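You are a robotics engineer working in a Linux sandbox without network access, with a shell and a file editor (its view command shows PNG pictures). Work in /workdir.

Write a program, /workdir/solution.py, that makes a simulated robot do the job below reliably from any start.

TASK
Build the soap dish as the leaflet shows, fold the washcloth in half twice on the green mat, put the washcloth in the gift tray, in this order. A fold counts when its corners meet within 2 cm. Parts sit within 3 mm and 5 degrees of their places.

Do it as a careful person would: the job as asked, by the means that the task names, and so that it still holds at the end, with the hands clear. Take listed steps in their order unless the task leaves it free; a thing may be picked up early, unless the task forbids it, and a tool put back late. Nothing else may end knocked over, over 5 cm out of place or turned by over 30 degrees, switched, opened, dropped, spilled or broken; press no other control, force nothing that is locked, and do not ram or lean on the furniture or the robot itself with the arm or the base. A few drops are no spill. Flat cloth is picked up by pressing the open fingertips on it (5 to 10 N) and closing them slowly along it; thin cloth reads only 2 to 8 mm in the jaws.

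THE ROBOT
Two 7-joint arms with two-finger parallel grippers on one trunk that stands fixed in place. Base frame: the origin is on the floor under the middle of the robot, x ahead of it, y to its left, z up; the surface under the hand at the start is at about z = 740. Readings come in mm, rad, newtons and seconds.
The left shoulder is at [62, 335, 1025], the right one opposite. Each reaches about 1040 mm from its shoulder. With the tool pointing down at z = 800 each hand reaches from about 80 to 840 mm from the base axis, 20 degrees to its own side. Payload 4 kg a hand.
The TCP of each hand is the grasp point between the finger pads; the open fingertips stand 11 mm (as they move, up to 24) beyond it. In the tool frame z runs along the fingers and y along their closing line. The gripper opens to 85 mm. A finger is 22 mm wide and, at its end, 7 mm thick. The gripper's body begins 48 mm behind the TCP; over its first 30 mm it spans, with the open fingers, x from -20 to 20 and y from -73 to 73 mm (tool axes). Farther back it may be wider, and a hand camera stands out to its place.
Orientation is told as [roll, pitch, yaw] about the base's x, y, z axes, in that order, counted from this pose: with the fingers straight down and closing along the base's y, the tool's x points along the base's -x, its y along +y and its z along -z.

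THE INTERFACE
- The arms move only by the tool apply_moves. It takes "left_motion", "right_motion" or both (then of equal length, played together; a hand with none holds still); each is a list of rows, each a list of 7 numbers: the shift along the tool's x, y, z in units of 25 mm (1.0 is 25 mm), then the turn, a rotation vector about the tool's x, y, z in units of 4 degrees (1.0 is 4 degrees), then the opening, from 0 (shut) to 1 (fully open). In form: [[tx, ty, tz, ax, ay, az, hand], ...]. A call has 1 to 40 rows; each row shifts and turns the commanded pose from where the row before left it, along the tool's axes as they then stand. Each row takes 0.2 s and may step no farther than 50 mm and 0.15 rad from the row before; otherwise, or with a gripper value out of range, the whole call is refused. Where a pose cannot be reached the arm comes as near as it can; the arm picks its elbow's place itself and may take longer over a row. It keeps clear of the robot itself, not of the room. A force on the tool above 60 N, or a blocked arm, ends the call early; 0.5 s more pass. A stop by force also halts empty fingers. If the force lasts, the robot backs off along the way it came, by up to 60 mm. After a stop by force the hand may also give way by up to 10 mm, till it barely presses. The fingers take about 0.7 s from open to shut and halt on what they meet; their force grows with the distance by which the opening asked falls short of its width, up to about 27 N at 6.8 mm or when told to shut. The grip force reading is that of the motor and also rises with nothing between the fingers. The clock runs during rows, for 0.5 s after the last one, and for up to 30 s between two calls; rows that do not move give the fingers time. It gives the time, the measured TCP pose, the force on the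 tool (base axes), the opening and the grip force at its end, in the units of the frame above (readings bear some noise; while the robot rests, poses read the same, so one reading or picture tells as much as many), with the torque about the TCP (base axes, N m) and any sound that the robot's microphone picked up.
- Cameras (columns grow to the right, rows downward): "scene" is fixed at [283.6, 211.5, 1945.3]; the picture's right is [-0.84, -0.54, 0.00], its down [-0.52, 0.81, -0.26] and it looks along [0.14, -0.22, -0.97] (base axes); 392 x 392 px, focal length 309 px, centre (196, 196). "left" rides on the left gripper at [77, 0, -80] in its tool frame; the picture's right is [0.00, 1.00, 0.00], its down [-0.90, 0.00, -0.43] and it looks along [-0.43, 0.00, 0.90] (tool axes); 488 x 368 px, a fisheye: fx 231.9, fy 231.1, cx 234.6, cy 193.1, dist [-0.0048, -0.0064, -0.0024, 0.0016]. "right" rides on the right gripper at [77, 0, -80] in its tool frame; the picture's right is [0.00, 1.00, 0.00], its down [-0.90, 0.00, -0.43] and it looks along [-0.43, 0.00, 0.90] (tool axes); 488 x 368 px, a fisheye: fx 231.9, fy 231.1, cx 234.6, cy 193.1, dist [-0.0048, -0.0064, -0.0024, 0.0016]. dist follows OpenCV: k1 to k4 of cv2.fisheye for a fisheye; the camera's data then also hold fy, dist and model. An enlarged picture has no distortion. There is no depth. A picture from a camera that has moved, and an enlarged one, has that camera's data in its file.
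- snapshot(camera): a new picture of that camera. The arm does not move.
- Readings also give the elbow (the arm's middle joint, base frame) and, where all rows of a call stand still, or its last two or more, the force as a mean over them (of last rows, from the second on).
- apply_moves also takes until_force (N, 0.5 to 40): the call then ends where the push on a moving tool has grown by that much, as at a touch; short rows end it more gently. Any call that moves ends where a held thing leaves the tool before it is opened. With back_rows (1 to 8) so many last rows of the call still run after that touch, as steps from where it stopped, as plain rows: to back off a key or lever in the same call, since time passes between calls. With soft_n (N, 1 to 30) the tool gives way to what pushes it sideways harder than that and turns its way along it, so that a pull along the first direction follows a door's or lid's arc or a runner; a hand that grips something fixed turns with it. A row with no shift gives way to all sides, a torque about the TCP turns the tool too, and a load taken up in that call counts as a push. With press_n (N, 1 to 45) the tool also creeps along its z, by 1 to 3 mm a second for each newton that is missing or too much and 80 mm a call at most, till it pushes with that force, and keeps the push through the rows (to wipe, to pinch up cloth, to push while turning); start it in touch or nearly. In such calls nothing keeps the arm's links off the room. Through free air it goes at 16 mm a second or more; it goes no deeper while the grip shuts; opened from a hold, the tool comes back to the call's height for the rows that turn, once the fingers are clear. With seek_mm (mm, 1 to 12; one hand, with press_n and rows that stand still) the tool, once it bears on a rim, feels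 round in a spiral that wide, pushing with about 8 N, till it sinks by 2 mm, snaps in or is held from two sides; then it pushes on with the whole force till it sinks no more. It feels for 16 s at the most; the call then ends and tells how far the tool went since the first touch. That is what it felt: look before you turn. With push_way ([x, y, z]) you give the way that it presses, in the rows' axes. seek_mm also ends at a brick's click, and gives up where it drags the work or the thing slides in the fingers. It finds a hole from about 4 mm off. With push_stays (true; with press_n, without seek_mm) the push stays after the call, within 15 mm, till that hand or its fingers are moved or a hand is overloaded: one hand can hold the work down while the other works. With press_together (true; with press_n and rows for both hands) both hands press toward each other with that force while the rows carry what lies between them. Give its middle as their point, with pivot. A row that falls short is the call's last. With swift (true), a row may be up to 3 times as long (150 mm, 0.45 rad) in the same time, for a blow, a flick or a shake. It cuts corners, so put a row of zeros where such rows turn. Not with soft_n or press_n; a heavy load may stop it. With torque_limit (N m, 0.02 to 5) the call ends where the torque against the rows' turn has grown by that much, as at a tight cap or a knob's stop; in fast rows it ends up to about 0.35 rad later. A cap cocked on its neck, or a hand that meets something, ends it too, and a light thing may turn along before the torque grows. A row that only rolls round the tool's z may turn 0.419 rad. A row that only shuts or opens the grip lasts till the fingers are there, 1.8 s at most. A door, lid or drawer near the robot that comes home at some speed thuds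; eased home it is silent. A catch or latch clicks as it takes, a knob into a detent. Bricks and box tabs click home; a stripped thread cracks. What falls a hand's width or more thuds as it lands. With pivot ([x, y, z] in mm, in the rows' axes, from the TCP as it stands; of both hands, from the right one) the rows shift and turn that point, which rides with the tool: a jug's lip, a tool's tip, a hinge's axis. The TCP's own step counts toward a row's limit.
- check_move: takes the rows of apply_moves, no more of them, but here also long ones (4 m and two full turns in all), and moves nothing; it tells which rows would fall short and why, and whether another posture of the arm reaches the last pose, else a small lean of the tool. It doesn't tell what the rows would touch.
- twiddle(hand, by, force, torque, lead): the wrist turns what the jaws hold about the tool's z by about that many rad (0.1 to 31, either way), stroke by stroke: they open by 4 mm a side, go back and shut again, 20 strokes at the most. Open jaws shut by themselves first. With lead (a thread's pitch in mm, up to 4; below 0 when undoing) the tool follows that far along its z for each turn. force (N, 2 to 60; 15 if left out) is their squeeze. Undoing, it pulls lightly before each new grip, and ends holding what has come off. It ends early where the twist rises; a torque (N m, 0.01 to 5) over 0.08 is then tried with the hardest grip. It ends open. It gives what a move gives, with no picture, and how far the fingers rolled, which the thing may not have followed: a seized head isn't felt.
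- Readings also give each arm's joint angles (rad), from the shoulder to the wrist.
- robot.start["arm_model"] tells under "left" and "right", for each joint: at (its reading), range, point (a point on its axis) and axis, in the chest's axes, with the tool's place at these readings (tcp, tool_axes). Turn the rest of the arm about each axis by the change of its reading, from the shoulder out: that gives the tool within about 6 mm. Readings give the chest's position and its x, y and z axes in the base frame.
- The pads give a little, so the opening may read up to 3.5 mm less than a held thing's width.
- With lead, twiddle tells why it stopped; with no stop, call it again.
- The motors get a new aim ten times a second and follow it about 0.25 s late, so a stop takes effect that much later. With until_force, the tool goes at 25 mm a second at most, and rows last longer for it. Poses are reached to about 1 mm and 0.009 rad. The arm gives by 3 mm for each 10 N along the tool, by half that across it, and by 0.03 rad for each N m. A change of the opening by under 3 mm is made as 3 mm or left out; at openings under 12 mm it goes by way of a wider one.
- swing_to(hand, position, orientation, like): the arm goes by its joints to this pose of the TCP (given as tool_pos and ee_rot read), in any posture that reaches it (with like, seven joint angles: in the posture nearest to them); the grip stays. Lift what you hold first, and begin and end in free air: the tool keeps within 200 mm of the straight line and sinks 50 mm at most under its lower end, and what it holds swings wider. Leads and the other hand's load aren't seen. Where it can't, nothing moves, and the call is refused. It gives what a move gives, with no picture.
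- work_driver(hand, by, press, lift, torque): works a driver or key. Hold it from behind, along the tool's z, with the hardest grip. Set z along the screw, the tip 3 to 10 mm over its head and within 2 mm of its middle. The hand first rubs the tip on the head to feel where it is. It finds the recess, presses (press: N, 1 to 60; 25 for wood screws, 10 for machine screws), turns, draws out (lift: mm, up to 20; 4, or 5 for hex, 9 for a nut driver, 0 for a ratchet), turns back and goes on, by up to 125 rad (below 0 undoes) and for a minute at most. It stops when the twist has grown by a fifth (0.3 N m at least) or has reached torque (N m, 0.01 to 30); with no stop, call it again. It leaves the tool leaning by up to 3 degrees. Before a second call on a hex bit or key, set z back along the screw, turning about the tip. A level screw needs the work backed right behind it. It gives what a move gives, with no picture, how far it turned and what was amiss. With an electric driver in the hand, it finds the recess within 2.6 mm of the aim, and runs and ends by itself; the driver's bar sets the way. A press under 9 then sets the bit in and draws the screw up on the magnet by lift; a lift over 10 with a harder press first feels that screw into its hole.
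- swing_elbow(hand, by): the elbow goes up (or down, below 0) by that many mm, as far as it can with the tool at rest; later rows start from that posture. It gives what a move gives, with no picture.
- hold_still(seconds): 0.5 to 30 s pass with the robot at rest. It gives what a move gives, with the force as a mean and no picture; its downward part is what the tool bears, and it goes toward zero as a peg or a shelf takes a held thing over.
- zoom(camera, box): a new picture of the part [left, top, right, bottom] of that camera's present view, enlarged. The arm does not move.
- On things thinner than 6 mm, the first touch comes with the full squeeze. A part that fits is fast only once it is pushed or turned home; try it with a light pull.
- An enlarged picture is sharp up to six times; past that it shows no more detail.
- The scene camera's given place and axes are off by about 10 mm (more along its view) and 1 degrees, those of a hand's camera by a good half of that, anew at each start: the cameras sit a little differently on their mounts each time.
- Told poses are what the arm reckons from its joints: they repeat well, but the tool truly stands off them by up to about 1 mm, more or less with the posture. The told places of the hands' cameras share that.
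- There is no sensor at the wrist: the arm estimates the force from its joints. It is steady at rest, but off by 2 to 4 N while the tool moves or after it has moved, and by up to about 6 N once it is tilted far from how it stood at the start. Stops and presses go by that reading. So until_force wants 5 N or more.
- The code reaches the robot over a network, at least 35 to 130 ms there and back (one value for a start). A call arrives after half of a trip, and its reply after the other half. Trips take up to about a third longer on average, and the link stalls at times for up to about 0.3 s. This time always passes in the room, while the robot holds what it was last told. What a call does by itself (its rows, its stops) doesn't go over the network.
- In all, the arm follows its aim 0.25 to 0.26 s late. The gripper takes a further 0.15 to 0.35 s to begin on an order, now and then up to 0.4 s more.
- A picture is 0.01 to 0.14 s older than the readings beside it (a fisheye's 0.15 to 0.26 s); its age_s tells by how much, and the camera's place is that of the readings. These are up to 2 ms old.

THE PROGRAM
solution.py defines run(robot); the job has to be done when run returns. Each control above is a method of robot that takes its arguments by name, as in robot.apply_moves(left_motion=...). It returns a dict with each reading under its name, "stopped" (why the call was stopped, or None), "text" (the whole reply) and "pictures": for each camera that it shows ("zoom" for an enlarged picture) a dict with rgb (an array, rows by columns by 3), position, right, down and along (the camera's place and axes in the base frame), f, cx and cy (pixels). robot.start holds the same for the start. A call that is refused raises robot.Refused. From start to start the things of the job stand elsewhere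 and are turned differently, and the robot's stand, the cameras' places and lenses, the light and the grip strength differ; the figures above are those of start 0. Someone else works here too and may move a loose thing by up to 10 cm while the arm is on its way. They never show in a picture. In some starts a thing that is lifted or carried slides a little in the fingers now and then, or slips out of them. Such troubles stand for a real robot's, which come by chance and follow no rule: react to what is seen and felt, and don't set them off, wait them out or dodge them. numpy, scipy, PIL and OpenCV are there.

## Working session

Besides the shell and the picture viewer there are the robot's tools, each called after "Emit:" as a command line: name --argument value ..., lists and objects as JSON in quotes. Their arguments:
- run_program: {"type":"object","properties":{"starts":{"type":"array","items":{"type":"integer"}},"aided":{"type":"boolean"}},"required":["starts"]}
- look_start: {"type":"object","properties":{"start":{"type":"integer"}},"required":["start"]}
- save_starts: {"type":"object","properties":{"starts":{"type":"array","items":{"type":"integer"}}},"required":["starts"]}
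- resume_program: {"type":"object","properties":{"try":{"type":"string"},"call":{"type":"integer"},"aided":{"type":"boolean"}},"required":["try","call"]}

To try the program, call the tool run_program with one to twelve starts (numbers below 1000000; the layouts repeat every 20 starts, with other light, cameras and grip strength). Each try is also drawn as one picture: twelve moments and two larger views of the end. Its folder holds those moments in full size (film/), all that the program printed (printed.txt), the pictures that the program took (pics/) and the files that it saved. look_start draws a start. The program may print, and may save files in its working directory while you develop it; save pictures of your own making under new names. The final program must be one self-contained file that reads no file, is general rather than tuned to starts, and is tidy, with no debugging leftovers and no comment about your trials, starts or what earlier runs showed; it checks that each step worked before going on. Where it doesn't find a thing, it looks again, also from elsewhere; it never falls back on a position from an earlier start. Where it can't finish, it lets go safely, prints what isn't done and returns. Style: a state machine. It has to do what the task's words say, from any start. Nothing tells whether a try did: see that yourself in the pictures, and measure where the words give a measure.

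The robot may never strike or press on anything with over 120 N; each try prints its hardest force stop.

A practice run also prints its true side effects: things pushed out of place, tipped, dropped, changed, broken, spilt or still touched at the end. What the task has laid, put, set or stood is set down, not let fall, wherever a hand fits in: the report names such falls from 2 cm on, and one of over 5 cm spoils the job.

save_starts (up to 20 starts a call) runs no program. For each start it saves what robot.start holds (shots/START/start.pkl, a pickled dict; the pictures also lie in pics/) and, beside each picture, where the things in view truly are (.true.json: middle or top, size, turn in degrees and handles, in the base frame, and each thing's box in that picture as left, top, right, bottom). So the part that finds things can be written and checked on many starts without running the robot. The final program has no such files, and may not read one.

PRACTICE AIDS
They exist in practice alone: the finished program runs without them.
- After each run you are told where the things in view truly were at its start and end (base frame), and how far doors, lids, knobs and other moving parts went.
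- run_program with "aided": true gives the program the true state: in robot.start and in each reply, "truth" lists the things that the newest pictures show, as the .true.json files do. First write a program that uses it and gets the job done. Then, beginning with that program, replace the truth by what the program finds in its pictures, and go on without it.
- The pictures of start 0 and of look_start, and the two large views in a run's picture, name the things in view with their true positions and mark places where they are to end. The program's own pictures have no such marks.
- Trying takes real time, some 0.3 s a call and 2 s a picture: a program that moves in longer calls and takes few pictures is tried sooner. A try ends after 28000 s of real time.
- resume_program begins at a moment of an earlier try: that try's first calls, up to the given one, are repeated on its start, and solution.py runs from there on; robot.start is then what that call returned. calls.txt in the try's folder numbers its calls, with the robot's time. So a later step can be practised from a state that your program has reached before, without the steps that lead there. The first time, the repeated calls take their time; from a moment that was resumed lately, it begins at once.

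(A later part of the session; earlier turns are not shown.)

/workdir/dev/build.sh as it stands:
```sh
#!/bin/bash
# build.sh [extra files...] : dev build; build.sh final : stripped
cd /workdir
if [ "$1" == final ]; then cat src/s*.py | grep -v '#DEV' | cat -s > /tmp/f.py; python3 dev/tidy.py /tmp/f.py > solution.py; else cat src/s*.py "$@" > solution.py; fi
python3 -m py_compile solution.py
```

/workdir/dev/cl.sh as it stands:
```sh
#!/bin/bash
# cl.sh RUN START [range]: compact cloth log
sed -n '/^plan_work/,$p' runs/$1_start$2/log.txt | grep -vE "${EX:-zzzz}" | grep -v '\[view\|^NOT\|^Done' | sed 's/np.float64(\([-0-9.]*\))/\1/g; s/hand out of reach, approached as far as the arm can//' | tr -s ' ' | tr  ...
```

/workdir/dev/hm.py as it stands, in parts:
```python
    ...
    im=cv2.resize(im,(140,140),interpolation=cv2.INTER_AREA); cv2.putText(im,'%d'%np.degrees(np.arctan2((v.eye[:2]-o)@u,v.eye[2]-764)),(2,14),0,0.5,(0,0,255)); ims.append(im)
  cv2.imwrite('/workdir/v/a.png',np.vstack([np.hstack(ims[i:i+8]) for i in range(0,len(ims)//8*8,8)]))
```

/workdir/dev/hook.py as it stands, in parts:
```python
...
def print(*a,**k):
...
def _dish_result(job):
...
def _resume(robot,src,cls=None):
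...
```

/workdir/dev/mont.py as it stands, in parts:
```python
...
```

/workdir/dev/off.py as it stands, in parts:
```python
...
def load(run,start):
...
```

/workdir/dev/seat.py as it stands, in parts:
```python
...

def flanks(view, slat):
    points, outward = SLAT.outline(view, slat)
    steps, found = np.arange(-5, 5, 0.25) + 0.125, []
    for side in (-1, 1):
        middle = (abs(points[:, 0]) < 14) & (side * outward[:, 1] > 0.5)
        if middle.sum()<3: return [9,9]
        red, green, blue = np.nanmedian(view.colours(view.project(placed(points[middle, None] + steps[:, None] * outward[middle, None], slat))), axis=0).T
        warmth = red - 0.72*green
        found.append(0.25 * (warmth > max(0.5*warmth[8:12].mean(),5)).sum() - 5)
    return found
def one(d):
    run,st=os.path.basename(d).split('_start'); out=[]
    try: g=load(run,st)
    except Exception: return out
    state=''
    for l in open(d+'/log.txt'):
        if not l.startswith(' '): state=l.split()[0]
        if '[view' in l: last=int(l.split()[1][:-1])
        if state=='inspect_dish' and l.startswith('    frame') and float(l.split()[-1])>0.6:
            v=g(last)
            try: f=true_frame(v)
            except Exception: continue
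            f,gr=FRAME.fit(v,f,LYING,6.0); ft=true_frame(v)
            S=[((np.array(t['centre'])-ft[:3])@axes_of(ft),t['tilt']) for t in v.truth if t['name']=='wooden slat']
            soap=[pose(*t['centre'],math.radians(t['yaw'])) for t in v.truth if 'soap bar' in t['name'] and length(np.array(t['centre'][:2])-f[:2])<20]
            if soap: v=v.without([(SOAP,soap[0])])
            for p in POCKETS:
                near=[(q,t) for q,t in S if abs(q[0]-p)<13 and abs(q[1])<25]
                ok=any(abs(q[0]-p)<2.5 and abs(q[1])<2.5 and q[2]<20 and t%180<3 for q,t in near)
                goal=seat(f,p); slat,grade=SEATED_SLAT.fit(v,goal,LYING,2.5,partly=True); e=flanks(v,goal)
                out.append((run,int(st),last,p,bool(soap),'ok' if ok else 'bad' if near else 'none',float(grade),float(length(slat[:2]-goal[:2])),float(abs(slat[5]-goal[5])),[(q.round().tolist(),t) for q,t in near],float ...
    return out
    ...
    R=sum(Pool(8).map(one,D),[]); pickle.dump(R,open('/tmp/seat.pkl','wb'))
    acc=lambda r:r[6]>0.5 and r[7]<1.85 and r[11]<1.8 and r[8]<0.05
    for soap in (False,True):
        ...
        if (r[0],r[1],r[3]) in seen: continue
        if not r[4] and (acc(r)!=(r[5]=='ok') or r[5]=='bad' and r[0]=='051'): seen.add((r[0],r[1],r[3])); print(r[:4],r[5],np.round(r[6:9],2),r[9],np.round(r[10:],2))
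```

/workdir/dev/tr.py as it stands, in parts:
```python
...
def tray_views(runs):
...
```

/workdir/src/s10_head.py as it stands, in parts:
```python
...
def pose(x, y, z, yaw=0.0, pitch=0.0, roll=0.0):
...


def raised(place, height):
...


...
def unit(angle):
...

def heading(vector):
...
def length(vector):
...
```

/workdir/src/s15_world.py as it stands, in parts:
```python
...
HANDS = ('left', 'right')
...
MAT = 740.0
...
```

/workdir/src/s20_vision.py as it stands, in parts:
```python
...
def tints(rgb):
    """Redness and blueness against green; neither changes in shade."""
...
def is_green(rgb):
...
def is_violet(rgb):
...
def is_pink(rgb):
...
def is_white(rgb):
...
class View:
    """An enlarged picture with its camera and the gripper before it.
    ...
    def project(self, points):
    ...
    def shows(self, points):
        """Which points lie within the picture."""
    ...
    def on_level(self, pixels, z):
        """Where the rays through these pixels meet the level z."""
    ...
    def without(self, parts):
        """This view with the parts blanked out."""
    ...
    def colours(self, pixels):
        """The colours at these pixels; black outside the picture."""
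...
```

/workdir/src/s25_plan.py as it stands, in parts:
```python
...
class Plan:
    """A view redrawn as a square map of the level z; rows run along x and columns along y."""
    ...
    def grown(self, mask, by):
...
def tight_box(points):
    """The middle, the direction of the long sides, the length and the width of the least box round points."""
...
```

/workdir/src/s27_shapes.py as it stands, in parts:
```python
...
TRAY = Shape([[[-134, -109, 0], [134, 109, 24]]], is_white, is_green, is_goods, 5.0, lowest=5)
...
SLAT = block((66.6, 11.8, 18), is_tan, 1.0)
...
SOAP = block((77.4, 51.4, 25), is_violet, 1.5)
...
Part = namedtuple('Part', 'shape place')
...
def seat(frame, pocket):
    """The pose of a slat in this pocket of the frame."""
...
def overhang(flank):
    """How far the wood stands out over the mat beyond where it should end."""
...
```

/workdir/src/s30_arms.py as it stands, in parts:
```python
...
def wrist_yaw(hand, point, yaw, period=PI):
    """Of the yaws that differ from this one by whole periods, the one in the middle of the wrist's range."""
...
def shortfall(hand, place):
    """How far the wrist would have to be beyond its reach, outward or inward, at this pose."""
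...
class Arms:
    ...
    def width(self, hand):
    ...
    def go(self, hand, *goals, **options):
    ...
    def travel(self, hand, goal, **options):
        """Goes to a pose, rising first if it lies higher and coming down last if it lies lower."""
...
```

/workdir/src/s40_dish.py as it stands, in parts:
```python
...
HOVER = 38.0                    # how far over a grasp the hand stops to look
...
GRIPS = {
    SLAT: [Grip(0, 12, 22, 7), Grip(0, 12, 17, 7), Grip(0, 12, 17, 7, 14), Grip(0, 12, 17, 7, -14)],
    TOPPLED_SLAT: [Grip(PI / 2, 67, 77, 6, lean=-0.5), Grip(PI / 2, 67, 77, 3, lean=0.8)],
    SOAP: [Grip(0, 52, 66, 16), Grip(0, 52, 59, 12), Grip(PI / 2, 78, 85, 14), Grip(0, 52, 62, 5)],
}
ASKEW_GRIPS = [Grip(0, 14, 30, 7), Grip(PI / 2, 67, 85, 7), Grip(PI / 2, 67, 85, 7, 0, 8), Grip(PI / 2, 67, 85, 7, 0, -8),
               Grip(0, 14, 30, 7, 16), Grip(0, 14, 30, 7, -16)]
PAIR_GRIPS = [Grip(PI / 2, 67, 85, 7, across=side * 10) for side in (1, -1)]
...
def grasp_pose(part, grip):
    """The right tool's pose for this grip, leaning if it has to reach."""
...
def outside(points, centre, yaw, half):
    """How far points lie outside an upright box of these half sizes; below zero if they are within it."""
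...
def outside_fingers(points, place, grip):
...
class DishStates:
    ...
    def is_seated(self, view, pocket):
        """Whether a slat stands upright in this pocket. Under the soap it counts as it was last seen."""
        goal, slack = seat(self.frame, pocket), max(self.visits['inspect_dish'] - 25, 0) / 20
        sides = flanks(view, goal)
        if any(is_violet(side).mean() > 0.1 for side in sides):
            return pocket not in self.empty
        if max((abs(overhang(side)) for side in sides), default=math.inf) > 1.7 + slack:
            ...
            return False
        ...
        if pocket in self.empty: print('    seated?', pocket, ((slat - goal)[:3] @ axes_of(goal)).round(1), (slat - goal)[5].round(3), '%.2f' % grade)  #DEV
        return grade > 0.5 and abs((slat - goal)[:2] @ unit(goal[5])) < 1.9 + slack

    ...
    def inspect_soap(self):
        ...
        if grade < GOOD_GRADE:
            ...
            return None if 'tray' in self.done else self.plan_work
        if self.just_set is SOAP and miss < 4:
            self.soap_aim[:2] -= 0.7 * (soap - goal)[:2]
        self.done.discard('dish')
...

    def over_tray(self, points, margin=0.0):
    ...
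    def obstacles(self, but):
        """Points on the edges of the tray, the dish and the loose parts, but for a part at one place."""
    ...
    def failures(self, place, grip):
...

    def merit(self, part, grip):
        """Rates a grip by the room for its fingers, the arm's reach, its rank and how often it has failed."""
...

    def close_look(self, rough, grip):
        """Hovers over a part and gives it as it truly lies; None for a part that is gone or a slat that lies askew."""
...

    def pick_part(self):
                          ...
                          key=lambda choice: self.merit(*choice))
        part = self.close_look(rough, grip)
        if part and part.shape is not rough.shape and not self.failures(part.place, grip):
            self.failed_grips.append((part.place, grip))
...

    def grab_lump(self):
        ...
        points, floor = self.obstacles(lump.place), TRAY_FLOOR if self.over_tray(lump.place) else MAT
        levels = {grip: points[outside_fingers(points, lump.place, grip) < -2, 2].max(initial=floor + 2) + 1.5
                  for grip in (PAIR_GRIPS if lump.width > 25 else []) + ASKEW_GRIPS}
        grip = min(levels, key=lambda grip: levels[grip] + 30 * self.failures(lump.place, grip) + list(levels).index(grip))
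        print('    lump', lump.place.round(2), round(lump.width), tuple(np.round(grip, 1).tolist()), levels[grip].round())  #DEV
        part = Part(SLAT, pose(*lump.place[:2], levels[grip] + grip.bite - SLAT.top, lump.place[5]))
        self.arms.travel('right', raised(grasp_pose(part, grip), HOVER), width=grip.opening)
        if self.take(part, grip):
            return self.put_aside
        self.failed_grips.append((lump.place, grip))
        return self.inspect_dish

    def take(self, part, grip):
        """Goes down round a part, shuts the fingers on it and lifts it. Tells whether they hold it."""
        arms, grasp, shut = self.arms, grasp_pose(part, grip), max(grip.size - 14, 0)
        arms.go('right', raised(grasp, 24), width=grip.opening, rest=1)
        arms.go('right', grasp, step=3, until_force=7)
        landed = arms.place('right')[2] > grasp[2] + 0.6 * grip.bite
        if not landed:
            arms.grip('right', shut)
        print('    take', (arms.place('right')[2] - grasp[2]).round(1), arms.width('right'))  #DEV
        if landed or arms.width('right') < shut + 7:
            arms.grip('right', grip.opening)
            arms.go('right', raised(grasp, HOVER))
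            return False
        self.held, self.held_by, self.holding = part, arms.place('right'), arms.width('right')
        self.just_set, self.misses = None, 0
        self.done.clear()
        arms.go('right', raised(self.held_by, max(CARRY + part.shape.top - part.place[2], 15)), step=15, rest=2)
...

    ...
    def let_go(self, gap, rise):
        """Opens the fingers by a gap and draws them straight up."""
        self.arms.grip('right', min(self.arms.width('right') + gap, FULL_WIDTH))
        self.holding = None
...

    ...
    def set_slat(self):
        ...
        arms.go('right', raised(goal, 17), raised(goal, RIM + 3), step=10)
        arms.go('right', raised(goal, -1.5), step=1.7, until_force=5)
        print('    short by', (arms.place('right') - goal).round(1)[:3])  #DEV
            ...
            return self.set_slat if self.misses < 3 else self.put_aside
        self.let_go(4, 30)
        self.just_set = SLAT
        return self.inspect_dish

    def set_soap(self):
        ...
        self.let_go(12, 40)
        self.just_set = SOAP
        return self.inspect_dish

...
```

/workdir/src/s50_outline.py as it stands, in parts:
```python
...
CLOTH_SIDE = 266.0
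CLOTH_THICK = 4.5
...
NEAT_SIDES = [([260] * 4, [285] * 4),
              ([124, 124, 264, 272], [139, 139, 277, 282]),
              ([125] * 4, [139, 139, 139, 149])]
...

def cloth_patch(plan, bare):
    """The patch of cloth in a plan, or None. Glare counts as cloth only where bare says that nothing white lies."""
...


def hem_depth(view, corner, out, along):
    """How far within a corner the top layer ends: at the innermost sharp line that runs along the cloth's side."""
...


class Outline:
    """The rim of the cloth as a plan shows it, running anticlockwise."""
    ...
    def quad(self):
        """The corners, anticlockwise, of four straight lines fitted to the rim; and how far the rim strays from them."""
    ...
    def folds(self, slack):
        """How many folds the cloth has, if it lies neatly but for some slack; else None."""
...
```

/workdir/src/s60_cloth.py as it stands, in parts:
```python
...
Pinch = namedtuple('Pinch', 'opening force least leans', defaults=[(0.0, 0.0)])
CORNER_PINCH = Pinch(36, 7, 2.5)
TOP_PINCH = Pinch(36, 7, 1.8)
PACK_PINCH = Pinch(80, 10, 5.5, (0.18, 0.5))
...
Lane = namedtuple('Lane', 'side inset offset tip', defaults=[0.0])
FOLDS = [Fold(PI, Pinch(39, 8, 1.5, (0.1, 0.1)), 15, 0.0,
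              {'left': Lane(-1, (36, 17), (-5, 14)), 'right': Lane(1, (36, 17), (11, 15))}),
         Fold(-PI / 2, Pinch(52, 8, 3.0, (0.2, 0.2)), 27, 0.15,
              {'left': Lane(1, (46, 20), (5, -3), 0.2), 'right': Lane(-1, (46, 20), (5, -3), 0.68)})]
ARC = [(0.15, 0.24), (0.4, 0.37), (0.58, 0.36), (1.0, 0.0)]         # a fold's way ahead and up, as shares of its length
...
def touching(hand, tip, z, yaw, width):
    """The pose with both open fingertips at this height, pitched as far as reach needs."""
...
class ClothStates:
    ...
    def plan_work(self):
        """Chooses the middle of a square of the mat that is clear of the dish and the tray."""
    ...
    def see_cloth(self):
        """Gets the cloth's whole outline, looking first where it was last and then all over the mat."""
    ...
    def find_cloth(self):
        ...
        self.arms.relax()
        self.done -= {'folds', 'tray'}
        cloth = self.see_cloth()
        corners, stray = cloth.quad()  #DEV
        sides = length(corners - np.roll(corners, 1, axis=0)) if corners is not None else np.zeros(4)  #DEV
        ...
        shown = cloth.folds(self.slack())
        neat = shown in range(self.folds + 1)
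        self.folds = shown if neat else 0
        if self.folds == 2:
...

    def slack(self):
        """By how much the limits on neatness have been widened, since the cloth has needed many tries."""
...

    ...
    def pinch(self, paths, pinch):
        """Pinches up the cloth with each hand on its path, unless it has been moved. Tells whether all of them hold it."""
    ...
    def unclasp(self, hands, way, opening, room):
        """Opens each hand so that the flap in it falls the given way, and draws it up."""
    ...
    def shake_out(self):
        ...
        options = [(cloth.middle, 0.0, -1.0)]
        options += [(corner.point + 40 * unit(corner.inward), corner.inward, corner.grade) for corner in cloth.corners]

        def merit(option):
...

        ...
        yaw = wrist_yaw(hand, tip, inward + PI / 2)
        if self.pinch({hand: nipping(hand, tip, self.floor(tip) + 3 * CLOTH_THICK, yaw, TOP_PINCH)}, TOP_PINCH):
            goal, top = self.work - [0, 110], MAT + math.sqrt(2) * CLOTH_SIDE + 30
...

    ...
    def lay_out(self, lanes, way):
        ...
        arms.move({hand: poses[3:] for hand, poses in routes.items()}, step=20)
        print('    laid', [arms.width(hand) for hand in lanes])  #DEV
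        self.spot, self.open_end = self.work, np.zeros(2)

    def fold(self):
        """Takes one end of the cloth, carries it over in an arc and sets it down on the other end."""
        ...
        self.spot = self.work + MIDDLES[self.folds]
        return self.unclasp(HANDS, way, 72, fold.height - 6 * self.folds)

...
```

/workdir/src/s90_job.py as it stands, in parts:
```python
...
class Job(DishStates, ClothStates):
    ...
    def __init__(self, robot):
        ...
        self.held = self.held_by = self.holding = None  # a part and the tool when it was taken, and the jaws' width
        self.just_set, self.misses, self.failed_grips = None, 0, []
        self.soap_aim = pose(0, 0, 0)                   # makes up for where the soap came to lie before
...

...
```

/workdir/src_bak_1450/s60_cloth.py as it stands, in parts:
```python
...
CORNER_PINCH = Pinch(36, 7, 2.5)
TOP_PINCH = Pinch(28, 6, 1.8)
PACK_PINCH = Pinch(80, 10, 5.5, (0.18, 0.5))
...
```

```bash
cd /workdir; python3 - <<'E'
p='src/s40_dish.py'; s=open(p).read()
def rep(a,b,n=1):
    global s
    assert s.count(a)>=1,a
    s=s.replace(a,b) if n==0 else s.replace(a,b,n)
rep("        if self.just_set is SOAP and miss < 4:\n","        if 'set_soap' in self.visits and miss < 4:\n")
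rep("        self.just_set, self.misses = None, 0\n","        self.misses = 0\n")
rep("        self.just_set = SLAT\n",""); rep("        self.just_set = SOAP\n","")
a=s.index("    def merit(self, part, grip):"); b=s.index("    def close_look")
s=s[:a]+'''    def clearance(self, place, grip, level):
        """How far the fingers keep from what stands round a place, when their tips go down to a level."""
        points = self.obstacles(place)
        return outside_fingers(points[points[:, 2] > level], place, grip).min(initial=2)

    def merit(self, part, grip):
        """Rates a grip by the room for its fingers, the arm's reach, its rank and how often it has failed."""
        grasp = grasp_pose(part, grip)
        room = self.clearance(part.place, grip, min(part.place[2] + part.shape.top - grip.bite - 3, MAT + 20))
        reach = max(shortfall('right', raised(grasp, height)) for height in (0, HOVER))
        rank = GRIPS[part.shape].index(grip)
        return room - reach - 3 * abs(grasp[4] - grip.lean) - 0.7 * rank - 8 * self.failures(part.place, grip)

'''+s[b:]
rep('''        part = self.close_look(rough, grip)
        if part and part.shape is not''','''        cramped = rough.shape is SLAT and self.clearance(rough.place, grip, MAT + 13) < -4
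        part = None if cramped else self.close_look(rough, grip)
        if part and part.shape is not''')
a=s.index("        levels = {grip: points["); b=s.index("    def take(self")
s=s[:a]+'''        levels = {grip: points[outside_fingers(points, lump.place, grip) < -2, 2].max(initial=floor + 2) + 1.5
                  for grip in (PAIR_GRIPS if lump.width > 25 else []) + ASKEW_GRIPS}
        grip = min(levels, key=lambda grip: levels[grip] - 2 * self.clearance(lump.place, grip, levels[grip])
                   + 15 * self.failures(lump.place, grip) + list(levels).index(grip))
        print('    lump', lump.place.round(2), round(lump.width), tuple(np.round(grip, 1).tolist()), levels[grip].round())  #DEV
        part = Part(SLAT, pose(*lump.place[:2], levels[grip] + grip.bite - SLAT.top, lump.place[5]))
        self.arms.travel('right', raised(grasp_pose(part, grip), HOVER), width=grip.opening)
        if self.take(part, grip):
            return self.put_aside
        self.failed_grips.append((lump.place, grip))
        self.lump = lump
        stuck = sum(self.failures(lump.place, grip) for grip in levels) % 3 == 2
        return self.nudge_lump if stuck else self.inspect_dish

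    def nudge_lump(self):
        """Presses on a slat that the fingers can't get round, and slides it a little toward free room."""
        arms, place, points = self.arms, self.lump.place, self.obstacles(self.lump.place)[:, :2]
        away = place[:2] - points[np.argmin(length(points - place[:2]))]
        way = unit(heading(self.tray[:2] - place[:2] if self.over_tray(place) else away))
        spot = touching('right', place[:2] + 3 * way, MAT + 10, wrist_yaw('right', place, place[5]), 0)
        arms.travel('right', raised(spot, 45), width=0, rest=3)
        arms.go('right', spot, step=3, until_force=5)
        arms.go('right', arms.place('right') + pose(*20 * way, 0), step=3, press_n=3)
        arms.go('right', raised(arms.place('right'), HOVER))
        return self.inspect_dish

'''+s[b:]
rep('''        arms.go('right', raised(goal, -1.5), step=1.7, until_force=5)''','''        arms.go('right', raised(goal, -2.5), step=1.7, until_force=5)''')
rep('''        self.let_go(4, 30)
''','''        self.let_go(4, 30)
''')
rep('''        """Opens the fingers by a gap and draws them straight up."""
''','''        """Takes the weight of the arm off the part, opens the fingers by a gap and draws them straight up."""
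        self.arms.go('right', raised(self.arms.place('right'), 1.2))
''')
open(p,'w').write(s)
p='src/s90_job.py'; s=open(p).read()
rep("self.just_set, self.misses, self.failed_grips = None, 0, []","self.misses, self.failed_grips = 0, []")
open(p,'w').write(s)
p='dev/seat.py'; s=open(p).read()
a=s.index("\ndef flanks"); b=s.index("def one(d)")
s=s[:a]+'\n'+s[b:]
rep("e=flanks(v,goal)","S_=flanks(v,goal); e=([overhang(x) for x in S_]+[9,9])[:2]; cov=any(is_violet(x).mean()>.1 for x in S_)\n                if cov: continue\n                pass")
rep("float(length(slat[:2]-goal[:2]))","float(abs((slat-goal)[:2]@unit(goal[5])))")
rep("            if soap: v=v.without([(SOAP,soap[0])])\n","")
rep("r[7]<1.85 and r[11]<1.8","r[7]<1.9 and r[11]<=1.7")
rep("if not r[4] and (acc","if (acc")
open(p,'w').write(s)
E
python3 dev/seat.py 014 015 016 017 018 051 2>&1 | tail -40
```

```text
False ok 1115 accepted 1094 [0.26 0.63 0.76 0.89 0.97 1.  ] [0.   0.35 0.7  0.97 2.93] [0.   0.24 0.73 4.33 8.   8.  ] [0.12 0.12 0.36 0.85 4.   4.   4.  ]
False bad 143 accepted 2 [0.08 0.15 0.32 0.59 0.88 0.93] [ 0.01  1.12  7.52 13.39 16.28] [0.   2.91 6.5  8.   8.   8.  ] [0.12 0.36 4.   4.   4.   4.   4.  ]
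False none 1478 accepted 0 [0.   0.   0.   0.   0.37 0.52] [0.   0.   1.69 3.72 7.2 ] [0. 8. 8. 8. 8. 8.] [0.85 3.27 4.   4.   4.   4.   4.  ]
True ok 43 accepted 43 [0.66 0.71 0.83 0.88 0.93 0.94] [0.   0.29 0.63 0.86 0.87] [0.   0.24 0.48 0.48 0.48 0.48] [0.12 0.12 0.36 0.61 0.61 0.61 0.61]
('014', 5, 51, 65) ok [0.26 0.66 0.01] [([62.0, -15.0, 37.0], 0), ([65.0, -1.0, 19.0], 0)] [4.12 4.   4.   0.12]
('014', 8, 95, 65) ok [0.86 0.5  0.01] [([65.0, 1.0, 19.0], 0)] [ 1.94  2.06  2.06 -0.12]
('016', 7, 23, -65) ok [0.79 0.21 0.  ] [([-66.0, 0.0, 19.0], 0)] [ 1.45  1.82  1.82 -0.36]
('016', 9, 79, 13) bad [0.85 1.88 0.01] [([12.0, -3.0, 22.0], 6)] [0.48 0.36 0.12 0.36]
('017', 2, 34, -65) bad [0.89 0.49 0.01] [([-65.0, -0.0, 19.0], 3)] [ 0.24  0.61 -0.36  0.61]
('017', 5, 34, 65) ok [0.76 2.93 0.  ] [([64.0, -1.0, 19.0], 0)] [ 0.48  0.61  0.61 -0.12]
('017', 7, 86, 13) ok [0.73 0.56 0.  ] [([12.0, -1.0, 19.0], 0)] [4.36 4.   4.   0.36]
('017', 7, 86, 39) ok [0.68 0.67 0.01] [([39.0, 1.0, 19.0], 180), ([32.0, 8.0, 37.0], 0)] [4.12 4.   0.12 4.  ]
('017', 9, 56, 65) ok [0.73 0.55 0.  ] [([65.0, -0.0, 19.0], 0)] [8. 4. 4. 4.]
('051', 104, 40, -39) bad [0.84 0.44 0.  ] [([-37.0, -0.0, 20.0], 20)] [ 0.48  2.3   2.3  -1.82]
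('051', 112, 34, 13) bad [0.47 0.61 0.  ] [([11.0, -0.0, 20.0], 28)] [ 3.15  4.   -0.85  4.  ]
('051', 117, 19, 65) bad [0.88 0.01 0.  ] [([67.0, 0.0, 20.0], 20)] [ 2.18  2.79  2.79 -0.61]
```

```bash
cd /workdir; sed -i 's/< 1.9 + slack/< 1.6 + slack/' src/s40_dish.py; cat > /tmp/a.py <<'E'
import sys; sys.path.insert(0,'/workdir/dev')
from tr import *
L=[]
for run in sorted({os.path.basename(d)[:3] for d in glob.glob('/workdir/runs/0[345]*')}):
    try:
        for x in tray_views([run]): L.append((run,)+x)
    except Exception as e: print(run,'err',str(e)[:40])
print(len(L),[(x[0],x[1]) for x in L]); pickle.dump([(r,s,v.__dict__,c,t,C) for r,s,v,c,t,C in L],open('/tmp/tray.pkl','wb'))
E
python3 /tmp/a.py
```

```text
032 err list index out of range
033 err list index out of range
034 err list index out of range
035 err list index out of range
036 err list index out of range
037 err list index out of range
044 err [Errno 2] No such file or directory: '/w
045 err list index out of range
046 err list index out of range
047 err list index out of range
049 err list index out of range
052 err [Errno 2] No such file or directory: '/w
053 err [Errno 2] No such file or directory: '/w
054 err [Errno 2] No such file or directory: '/w
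055 err [Errno 2] No such file or directory: '/w
056 err [Errno 2] No such file or directory: '/w
057 err [Errno 2] No such file or directory: '/w
058 err [Errno 2] No such file or directory: '/w
059 err [Errno 2] No such file or directory: '/w
88 [('031', 2), ('038', 0), ('038', 1), ('038', 1), ('038', 1), ('038', 2), ('038', 2), ('038', 2), ('038', 3), ('038', 3), ('038', 6), ('038', 6), ('038', 7), ('038', 7), ('038', 7), ('038', 8), ('038', 8), ('038', 8), ('038', 9), ('038', 9), ('042', 36), ('042', 37), ('042', 38), ('042', 40), ('042', 41), ('042', 42), ('042', 43), ('042', 44), ('042', 45), ('042', 47), ('046', 48), ('046', 48), ('046', 49), ('046', 49), ('047', 60), ('047', 60), ('047', 61), ('047', 61), ('047', 62), ('047', 62), ('047', 63), ('047', 63), ('048', 72), ('048', 72), ('048', 72), ('048', 73), ('048', 73), ('048', 73), ('048', 74), ('048', 74), ('048', 74), ('048', 75), ('048', 75), ('048', 75), ('048', 76), ('048', 76), ('048', 76), ('048', 77), ('048', 77), ('048', 77), ('048', 78), ('048', 78), ('048', 78), ('048', 79), ('048', 79), ('048', 79), ('048', 80), ('048', 80), ('048', 80), ('049', 81), ('049', 81), ('049', 81), ('049', 82), ('049', 82), ('049', 82), ('049', 83), ('049', 83), ('049', 83), ('051', 104), ('051', 110), ('051', 112), ('051', 113), ('051', 115), ('051', 117), ('051', 117), ('051', 119), ('051', 81), ('051', 87)]
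```

```bash
cd /workdir; cat > dev/tv.py <<'E'
import sys; sys.path.insert(0,'/workdir/dev')
from off import *
def views():
    for r,s,d,c,t,C in pickle.load(open('/tmp/tray.pkl','rb')):
        v=View.__new__(View); v.__dict__=d; yield r,s,v,c,t,C
E
cat > /tmp/a.py <<'E'
import sys; sys.path.insert(0,'/workdir/dev')
from tv import *
ims=[]; n=0
for r,s,v,c,t,C in views():
    if length(c[:2]-t[:2])>70: continue
    n+=1
    plan=Plan(v,t,160,763); bare=outside(plan.xy,t,t[5],TRAY.half)>20
    p=cloth_patch(plan,bare); o=Outline(plan,p) if p is not None else None
    q,stray=o.quad() if o else (None,99)
    if stray>8 or o.folds(0)!=2:
        print(r,s,round(stray,1),np.round(length(q-np.roll(q,1,0))) if q is not None else 0)
        red,blue=tints(cv2.GaussianBlur(plan.rgb,(0,0),1)); m=red+blue
        im=plan.rgb[...,::-1].clip(0,255).astype(np.uint8).copy()
        if o: 
            for u in o.points: im[tuple((u-plan.origin).astype(int))]=(255,0,0)
        cv2.putText(im,f'{r} {s}',(2,14),0,.5,(0,255,255))
        ims.append(np.vstack([im,cv2.applyColorMap(((m+.1)*600).clip(0,255).astype(np.uint8),cv2.COLORMAP_JET)]))
print(n,len(ims)); ims=ims[-6:]
cv2.imwrite('/workdir/v/a.png',np.hstack(ims))
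E
python3 /tmp/a.py
```

```text
031 2 99 0
038 0 17.6 [142. 144. 135. 172.]
038 2 16.9 [132. 137. 147. 167.]
038 2 12.9 [131. 136. 139. 159.]
038 6 6.8 [129. 124. 139. 149.]
038 7 8.5 [129. 133. 136. 148.]
038 7 13.8 [130. 133. 143. 154.]
038 8 8.2 [133. 134. 136. 144.]
038 8 13.3 [128. 130. 137. 156.]
038 9 17.9 [130. 132. 141. 166.]
038 9 16.3 [126. 132. 148. 158.]
042 36 17.8 [145. 153. 144. 180.]
042 37 4.6 [131. 145. 134. 141.]
042 38 7.1 [142. 141. 140. 140.]
042 40 11.8 [131. 143. 149. 150.]
042 42 19.7 [151. 153. 139. 166.]
042 43 22.1 [150. 153. 126. 165.]
042 44 12.5 [140. 147. 141. 174.]
042 45 25.2 [128. 147. 137. 185.]
042 47 19.7 [106. 143. 139. 161.]
051 104 23.6 [ 68.  62.  51. 128.]
051 113 27.8 [118. 121. 115. 116.]
051 87 31.9 [137. 134. 123. 121.]
39 23
```

View /workdir/v/a.png

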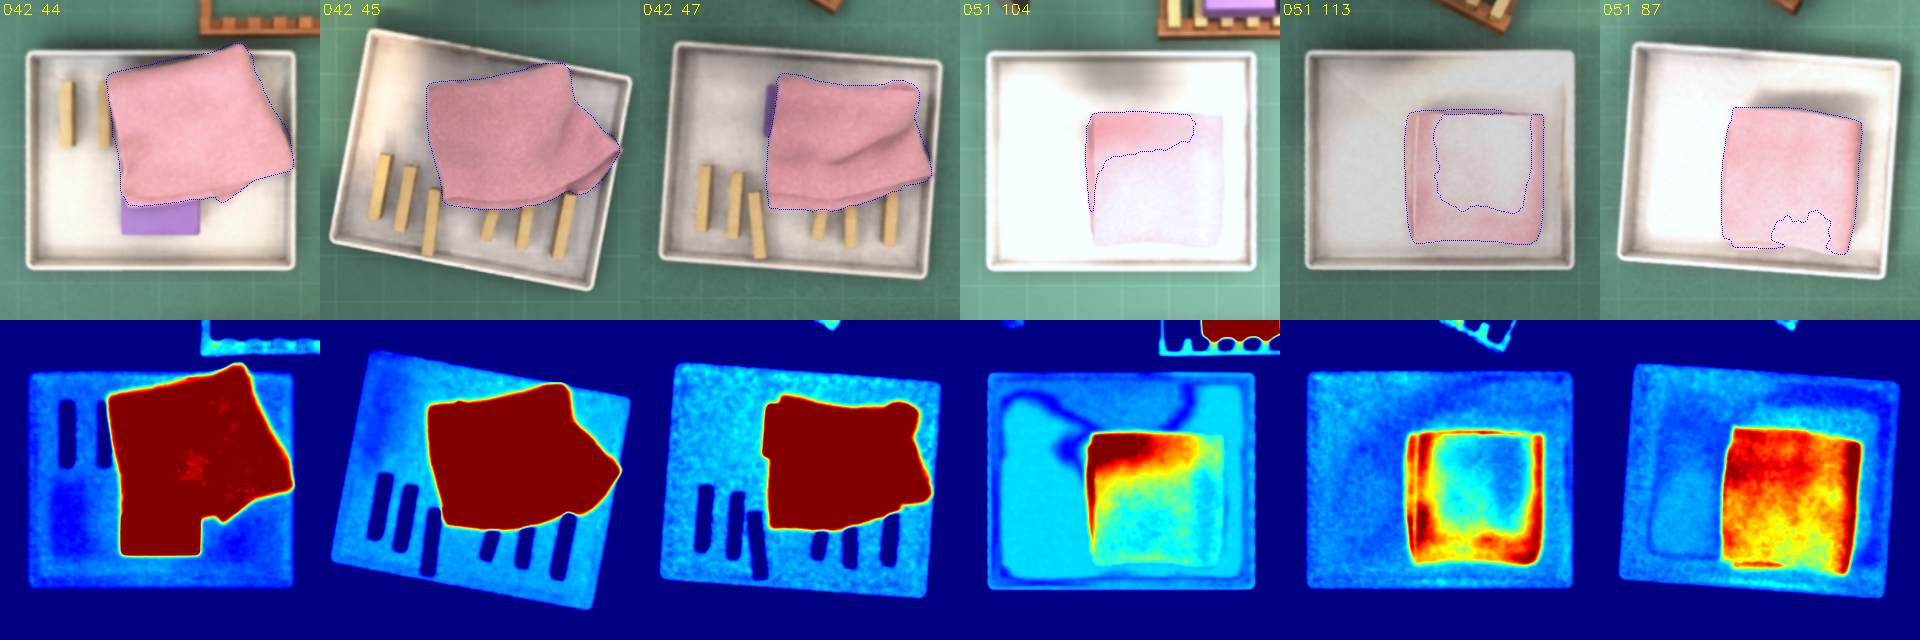

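```bash
cd /workdir; cat > /tmp/a.py <<'E'
import sys; sys.path.insert(0,'/workdir/dev')
from off import *
for st in (104,113,87):
  g=load('051',st); n=0
  for i in range(g.n-1):
    a,b=g.meta[i],g.meta[i+1]
    if a['hand']==b['hand'] and length(a['tool']-b['tool'])<0.3:
        va,vb=g(i),g(i+1); H,W=va.rgb.shape[:2]
        px=np.stack(np.meshgrid(np.linspace(10,W-10,12),np.linspace(10,H-10,12)),-1).reshape(-1,2)
        P=va.on_level(px,760); ok=vb.shows(P)
        if ok.sum()<10: continue
        ca=va.colours(px[None])[0][ok]; cb=vb.colours(vb.project(P)[None])[0][ok]
        print(st,i,round(va.focal),round(vb.focal),np.median(ca/cb).round(2),va.rgb.mean().round(),vb.rgb.mean().round(),end=' | '); n+=1
        if n>7: break
  print()
ims=[]
g=load('051',104)
for i,l in enumerate(open('/workdir/runs/051_start104/log.txt')):
    pass
for st in (104,113):
    g=load('051',st)
    for i in (10,11,13,16): ims.append(cv2.resize(cv2.imread(g(i).file),(240,240)))
cv2.imwrite('/workdir/v/a.png',np.hstack(ims))
E
python3 /tmp/a.py
```

```text
104 7 182 114 0.69 121.0 142.0 | 104 12 548 326 1.07 93.0 126.0 | 104 17 551 337 1.0 88.0 122.0 | 104 22 555 348 0.99 85.0 119.0 | 104 27 553 345 0.99 81.0 113.0 | 104 32 552 340 0.95 82.0 117.0 | 104 38 547 326 1.03 79.0 107.0 | 104 40 222 222 1.05 132.0 128.0 | 
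113 7 182 190 0.99 100.0 101.0 | 113 12 555 330 0.96 81.0 91.0 | 113 17 554 342 0.88 80.0 99.0 | 113 22 552 346 1.07 78.0 82.0 | 113 27 549 347 1.08 77.0 82.0 | 113 29 549 346 0.92 71.0 88.0 | 113 31 549 343 1.05 71.0 79.0 | 113 36 549 344 1.04 77.0 86.0 | 
87 7 182 202 1.02 121.0 112.0 | 87 15 549 327 0.98 107.0 113.0 | 87 20 548 335 1.02 95.0 99.0 | 87 25 547 339 1.04 84.0 88.0 | 87 30 551 345 1.01 89.0 97.0 | 87 35 547 339 0.95 82.0 91.0 | 87 37 547 334 1.17 92.0 82.0 | 87 42 550 329 0.95 88.0 93.0 | 
```

View /workdir/v/a.png

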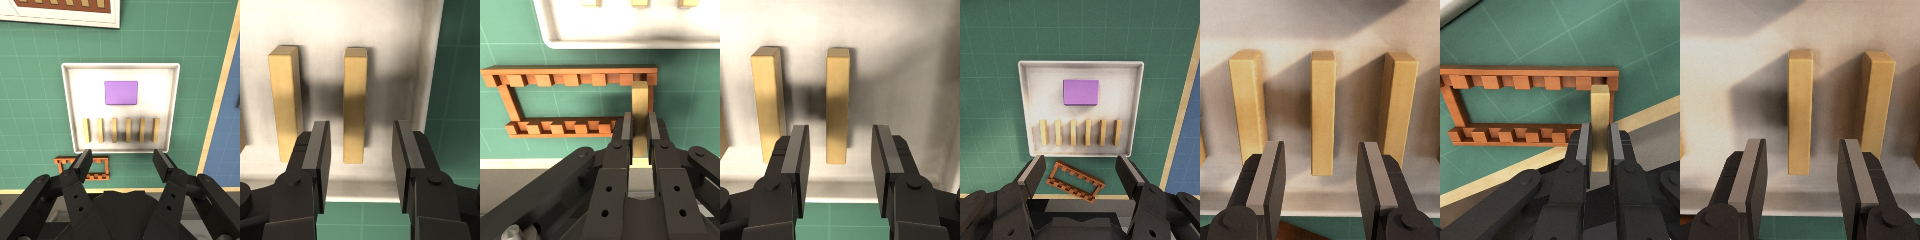

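```bash
cd /workdir; cat > /tmp/a.py <<'E'
import sys; sys.path.insert(0,'/workdir/dev')
from off import *
for st in (104,113,87,115):
  g=load('051',st); o=[]
  for i in range(6,g.n):
    m=g.meta[i]; tr=[t for t in m['truth'] or [] if t['name']=='gift tray' and 'centre' in t]
    if not tr or m['hand']!='right': continue
    t=pose(*tr[0]['centre'][:2],MAT,math.radians(tr[0]['yaw'])); v=g(i)
    if length(v.eye[:2]-t[:2])>80: continue
    plan=Plan(v,t,170,MAT,2.0); d=outside(plan.xy,t,t[5],TRAY.half); gm=is_green(plan.rgb)&(d>15)&plan.seen
    fl=(d<-15)&plan.seen&is_white(plan.rgb)
    if gm.sum()>100: o.append((i,round(v.eye[2]-MAT),round(float(np.median(plan.rgb[gm][:,1]))),round(float(np.median(plan.rgb[fl][:,1])))))
  print(st,o)
E
python3 /tmp/a.py
```

```text
104 [(10, 261, 153, 254), (15, 260, 163, 254), (16, 159, 147, 169), (20, 261, 161, 254), (21, 166, 129, 161), (25, 261, 151, 254), (26, 163, 152, 183), (30, 262, 167, 254), (31, 166, 118, 182), (35, 261, 150, 254), (42, 260, 147, 254), (63, 350, 150, 255), (66, 356, 179, 254), (72, 355, 174, 250), (73, 187, 180, 254)]
113 [(6, 334, 120, 211), (10, 245, 104, 203), (11, 148, 78, 165), (15, 243, 104, 208), (16, 148, 80, 170), (20, 243, 105, 212), (21, 144, 93, 187), (25, 244, 104, 211), (34, 243, 106, 211), (39, 243, 104, 211), (44, 243, 107, 217), (45, 152, 63, 181), (46, 165, 90, 208), (48, 242, 108, 221), (54, 244, 108, 223), (72, 335, 101, 214), (75, 338, 110, 206), (76, 171, 95, 172), (77, 338, 134, 234), (78, 170, 102, 181), (79, 338, 117, 215), (81, 338, 122, 213), (82, 170, 102, 198), (83, 337, 111, 205), (85, 338, 119, 209), (87, 338, 125, 231), (89, 338, 119, 208), (90, 171, 92, 177), (91, 339, 120, 220), (92, 170, 90, 165)]
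87 [(10, 241, 140, 242), (13, 242, 137, 238), (18, 241, 137, 247), (23, 241, 124, 230), (28, 241, 119, 234), (33, 242, 111, 232), (40, 241, 116, 251), (46, 241, 112, 249), (76, 332, 131, 254), (79, 337, 151, 247), (83, 167, 147, 228)]
115 [(6, 339, 171, 246), (10, 249, 149, 240), (11, 153, 127, 208), (15, 250, 167, 254), (20, 249, 158, 253), (21, 154, 109, 205), (25, 250, 155, 254), (26, 152, 115, 215), (30, 249, 166, 254), (31, 148, 103, 209), (35, 248, 155, 254), (41, 250, 150, 254), (64, 339, 156, 254), (67, 340, 156, 254), (70, 344, 163, 254), (72, 339, 174, 253)]
```

```bash
cd /workdir; python3 - <<'E'
p='src/s50_outline.py'; s=open(p).read()
a=s.index("def cloth_patch"); b=s.index("def hem_depth")
s=s[:a]+'''def cloth_patch(plan, washed_out):
    """The patch of cloth in a plan, or None. washed_out tells what else may be cloth, though it doesn't look pink."""
    pink = is_pink(plan.rgb)
    patches = plan.patches(plan.grown(plan.grown(pink | washed_out, -2), 2))[:5]
    patch = max(patches, key=lambda patch: (patch & pink).sum(), default=None)
    if patch is None or patch.sum() * plan.grain ** 2 < 2500 or (patch & pink).sum() * plan.grain ** 2 < 500:
        return None
    return ndimage.binary_fill_holes(plan.grown(plan.grown(patch, 2), -2))


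def rosy_masks(plan, hollow):
    """Ever more lenient masks of what is rosier than the white floor of the tray's hollow."""
    if (hollow & plan.seen).sum() > 1000:
        rosiness = sum(tints(cv2.blur(plan.rgb, (3, 3))))
        rosiness -= np.percentile(rosiness[hollow & plan.seen], 40)
        for least in (0.1, 0.07, 0.05, 0.035, 0.025, 0.017, 0.012):
            yield ndimage.binary_fill_holes(plan.grown(plan.grown(hollow & (rosiness > least), 3), -3))


'''+s[b:]
open(p,'w').write(s)
E
cat > /tmp/a.py <<'E'
import sys; sys.path.insert(0,'/workdir/dev')
from tv import *
for r,s,v,c,t,C in views():
    if length(c[:2]-t[:2])>70 or r<'046': continue
    plan=Plan(v,t,160,763); d=outside(plan.xy,t,t[5],TRAY.half); out=[]
    for m in [np.zeros_like(plan.seen),*rosy_masks(plan,d<-8)]:
        p=cloth_patch(plan,m); o=Outline(plan,p) if p is not None else None
        q,stray=o.quad() if o else (None,99)
        out.append('%s%.0f:%s'%('*' if o and o.folds(0)==2 else '',stray,','.join('%.0f'%x for x in np.sort(length(q-np.roll(q,1,0)))[[0,3]]) if q is not None else ''))
    print(r,s,' '.join(out))
E
python3 /tmp/a.py
```

```text
051 104 24:51,128 18:62,141 21:73,156 43:64,137 40:83,141 18:88,141 22:89,142 18:94,144
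051 110 *5:134,142 *5:134,142 *5:135,143 *5:136,144 5:137,146 6:138,147 7:139,149 9:140,155
051 112 *4:131,137 *4:131,137 *5:132,138 *4:133,139 *5:134,140 *5:135,141 *8:137,141 12:138,143
051 113 28:115,121 *4:131,140 *5:133,140 *5:134,141 *5:135,142 7:136,143 12:141,148 18:139,159
051 115 *6:127,142 *6:127,142 *4:128,142 *5:130,142 *4:131,142 *5:132,142 *5:132,142 *4:133,143
051 117 *6:132,147 *6:132,147 *7:133,148 6:134,149 8:134,150 6:135,151 7:136,153 8:137,153
051 117 *5:128,138 *5:128,138 *5:130,139 *6:130,139 *5:131,140 *5:132,141 *5:132,141 *5:133,142
051 119 *5:131,141 *5:131,141 *4:131,142 *4:132,143 *4:133,144 *4:134,145 *4:135,146 7:135,148
051 81 *5:128,137 *5:128,137 *5:129,137 *5:130,138 *5:131,140 *5:132,140 *5:133,141 30:115,174
051 87 32:121,137 *7:132,141 *6:132,142 *9:134,145 13:134,148 13:133,151 15:134,163 14:135,166
```

```bash
cd /workdir; cat > /tmp/a.py <<'E'
import sys; sys.path.insert(0,'/workdir/dev')
from tv import *
for r,s,v,c,t,C in views():
    if s!=104: continue
    plan=Plan(v,t,160,763); d=outside(plan.xy,t,t[5],TRAY.half)
    print(v.gains); b=cv2.blur(plan.rgb,(3,3)); m=sum(tints(b)); print(np.percentile(m[d<-8],[10,20,30,40,50,60]).round(4).tolist())
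    for y in range(110,285,8): print(y,(b[215,y]/v.gains).round(),(m[215,y]*1000).round(),end='; ')
E
python3 /tmp/a.py
```

```text
[0.97 1.   1.08]
[-0.0041, 0.0106, 0.0341, 0.0437, 0.0451, 0.0461]
110 [255. 255. 255.] 44.0; 118 [254. 255. 254.] 43.0; 126 [255. 255. 253.] 41.0; 134 [252. 219. 213.] 157.0; 142 [254. 238. 233.] 91.0; 150 [254. 244. 241.] 69.0; 158 [254. 245. 241.] 67.0; 166 [254. 247. 243.] 58.0; 174 [254. 246. 242.] 61.0; 182 [254. 250. 246.] 49.0; 190 [254. 251. 249.] 46.0; 198 [254. 250. 248.] 49.0; 206 [254. 246. 242.] 65.0; 214 [255. 243. 240.] 75.0; 222 [253. 238. 235.] 92.0; 230 [254. 246. 243.] 65.0; 238 [254. 251. 249.] 48.0; 246 [255. 254. 252.] 42.0; 254 [254. 247. 242.] 56.0; 262 [251. 244. 234.] 37.0; 270 [255. 254. 255.] 49.0; 278 [255. 254. 255.] 46.0; 
```

```bash
cd /workdir; cp src_bak_1610/s50_outline.py src/s50_outline.py; python3 - <<'E'
p='src/s60_cloth.py'; s=open(p).read()
def rep(a,b):
    global s
    assert s.count(a)==1,a
    s=s.replace(a,b)
rep("Lane(-1, (36, 17), (-5, 14)), 'right': Lane(1, (36, 17), (11, 15))","Lane(-1, (36, 17), (-7, 11.5)), 'right': Lane(1, (36, 17), (12, 12.5))")
rep("Lane(1, (46, 20), (5, -3), 0.2), 'right': Lane(-1, (46, 20), (5, -3), 0.68)","Lane(1, (46, 20), (5, -1), 0.2), 'right': Lane(-1, (46, 20), (5, -1), 0.68)")
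rep("return self.unclasp(HANDS, way, 72, fold.height - 6 * self.folds)","return self.unclasp(HANDS, way, 72, 9)")
rep("TOP_PINCH = Pinch(36, 7, 1.8)","TOP_PINCH = Pinch(28, 6, 1.8)")
rep('''        self.done -= {'folds', 'tray'}
        cloth = self.see_cloth()
''','''        checked = 'folds' in self.done
        self.done -= {'folds', 'tray'}
        cloth = self.see_cloth()
''')
rep('''        neat = shown in range(self.folds + 1)
''','''        if checked and shown is None and self.in_glare(cloth):
            self.done.add('folds')
            return self.check_tray
        neat = shown in range(self.folds + 1)
''')
rep('''    def slack(self):''','''    def in_glare(self, cloth):
        """Whether the cloth lies in the white tray, where glare hides a part of its folded square and nothing juts out."""
        within = self.over_tray(cloth.points, -3).all() and tight_box(cloth.points)[2] < NEAT_SIDES[2][1][-1] + 3
        return within and cloth.area < 0.245 * CLOTH_SIDE ** 2

    def slack(self):''')
rep('''        options += [(corner.point + 40 * unit(corner.inward), corner.inward, corner.grade) for corner in cloth.corners]
''','''        pinch = TOP_PINCH._replace(opening=min(TOP_PINCH.opening + 6 * len(self.tried_tips), 46))
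        options += [(corner.point + (pinch.opening + 4) * unit(corner.inward), corner.inward, corner.grade)
                    for corner in cloth.corners]
''')
rep("3 * CLOTH_THICK, yaw, TOP_PINCH)}, TOP_PINCH):","3 * CLOTH_THICK, yaw, pinch)}, pinch):")
open(p,'w').write(s)
E
bash dev/cl.sh 051 104 | head -70
```

```text
plan_work 204.2| work [582. 200.22]
F 204.2| cloth 0 None [640. 353.] area 0.373 [233. 78. 137. 255.] 48.0| TRUE open 0.37 sides [126 100 223 93]|open_out 207.6| edge 0.57 0 -0.7 [ -14. -181.]
F 218.3| cloth 0 None [620. 212.] area 0.437 [197. 172. 133. 213.] 29.0| TRUE open 0.43 sides [141 130 236 88]|open_out 221.5| edge 0.77 0 0.01 [-10. -17.]| agrees 62 1.0| agrees 96 1.0| touch [(2.0 1.3) (-0.6 0.3)]| pinch [(2.9 7.2 6.7) (-0.1 7.2 4.5)]| lifted [6.1 4.5]| hanging [6.1 4.5]| laid [6.1 4.5]
F 255.0| cloth 0 0 [572. 196.] area 1.012 [267. 267. 266. 268.] 3.2| TRUE open 1.0 sides [265 266 263 265]|fold 259.0| lies [-10. -5.] 0.01| agrees 86 1.0| agrees 60 1.0| touch [(0.8 0.2) (4.9 1.7)]| pinch [(-0.3 6.9 4.5) (3.5 7.6 4.5)]| lifted [4.5 4.5]| pinched [4.5 4.5]| down [4.5 4.5]| open [72.0 71.7]
F 283.1| cloth 1 1 [499. 184.] area 0.518 [134. 279. 130. 272.] 7.1| TRUE open 0.54 [-6 13 -7] [ 9 14 -13]|fold 293.7| lies [-12. -4.] 0.12| agrees 72 1.0| agrees 101 1.0| touch [(3.1 -2.0) (5.9 5.2)]| pinch [(-0.8 7.9 8.0) (4.9 9.9 8.0)]| lifted [8.0 6.7]| pinched [8.0 6.7]| down [7.7 6.7]| open [72.0 72.0]
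F 319.6| cloth 2 2 [482. 89.] area 0.258 [136. 141. 131. 129.] 6.1| TRUE open 0.28 spread 25/19 [[-4 3 5] [-1 8 28] [-2 -1 17] [7 -9 11]]|check_corners 326.3| corner| gap 15.2 top 12.4|check_tray 329.3| in tray 237.0|pack 331.9| turn -0.31| agrees 100 1.0| touch [(1.3 2.8)]| pinch [(-1.5 7.8 10.2)]| lifted [9.9]| pinched [9.9]| hang [9.6]| tray now [array([-0. -2.])]| down [9.6]| open [84.5]
F 362.1| cloth 2 None [ 652. -195.] area 0.069 [ 72. 58. 52. 130.] 25.0| TRUE open 0.27 spread 28/18 [[1 8 8] [-4 3 35] [-5 -3 18] [7 -9 13]]|shake_out 383.9| agrees 145 0.66| touch [(2.0 3.9)]| pinch [(2.1 7.3 4.8)]| lifted [4.8]
F 413.4| cloth 0 None [572. 149.] area 0.418 [159. 184. 127. 291.] 30.3| TRUE open 0.41 sides [100 132 190 105]|open_out 417.2| edge 0.48 0 -0.05 [29. 42.]| agrees 99 1.0| agrees 110 1.0| touch [(6.4 3.0) (4.5 2.9)]| !! stopped in row 4 (right hand): the held thing left the tool; the commanded pose is now the measured one| pinch [(7.3 5.3 16.0) (5.1 3.6 14.7)]| lifted [5.8 3.5]| hanging [5.8 3.5]| laid [5.8 3.5]
F 443.6| cloth 0 None [616. 204.] area 0.559 [155. 264. 139. 269.] 15.4| TRUE open 0.53 sides [261 17 268 48]|open_out 452.7| edge 1.00 0 0.02 [-31. 1.]| agrees 65 1.0| agrees 95 1.0| touch [(4.5 2.8) (2.6 0.9)]| !! stopped in row 4 (left hand): the held thing left the tool; the commanded pose is now the measured one| pinch [(5.3 3.5 15.4) (4.2 2.1 11.5)]| lifted [6.7 4.5]| hanging [6.4 4.5]| laid [6.4 4.5]
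F 480.8| cloth 0 None [626. 195.] area 0.576 [157. 263. 145. 272.] 9.7| TRUE open 0.58 sides [266 31 265 49]|open_out 496.2| edge 0.93 0 -0.07 [-43. -2.]| agrees 56 1.0| agrees 89 1.0| touch [(6.2 1.6) (2.6 1.5)]| pinch [(5.8 7.0 9.0) (3.2 6.8 6.4)]| lifted [7.7 4.5]| hanging [6.1 4.5]| laid [6.1 4.5]
F 533.0|leave 533.0|RESULT ['dish'] {'find_clot': 10 'open_out': 5 'fold': 2} 541|
```

```bash
cd /workdir; python3 - <<'E'
p='src/s60_cloth.py'; s=open(p).read()
a='''        print('    laid', [arms.width(hand) for hand in lanes])  #DEV
        self.spot, self.open_end = self.work, np.zeros(2)
'''
assert a in s
s=s.replace(a,'''        print('    laid', [arms.width(hand) for hand in lanes])  #DEV
        self.spot, self.open_end = self.work, -ahead * (self.openings >= 2.5)
''')
open(p,'w').write(s)
E
cat > dev/e8.py <<'E'

def run(robot):
    j=_resume(robot,'051_start112'); j.arms.asked['right']=16
    j.plan_work=lambda:None; j.plan_work.__name__='end'
    j.run(j.inspect_dish); _dish_result(j)
E
bash dev/build.sh dev/hook.py dev/e8.py
```

```text
(no output)
```

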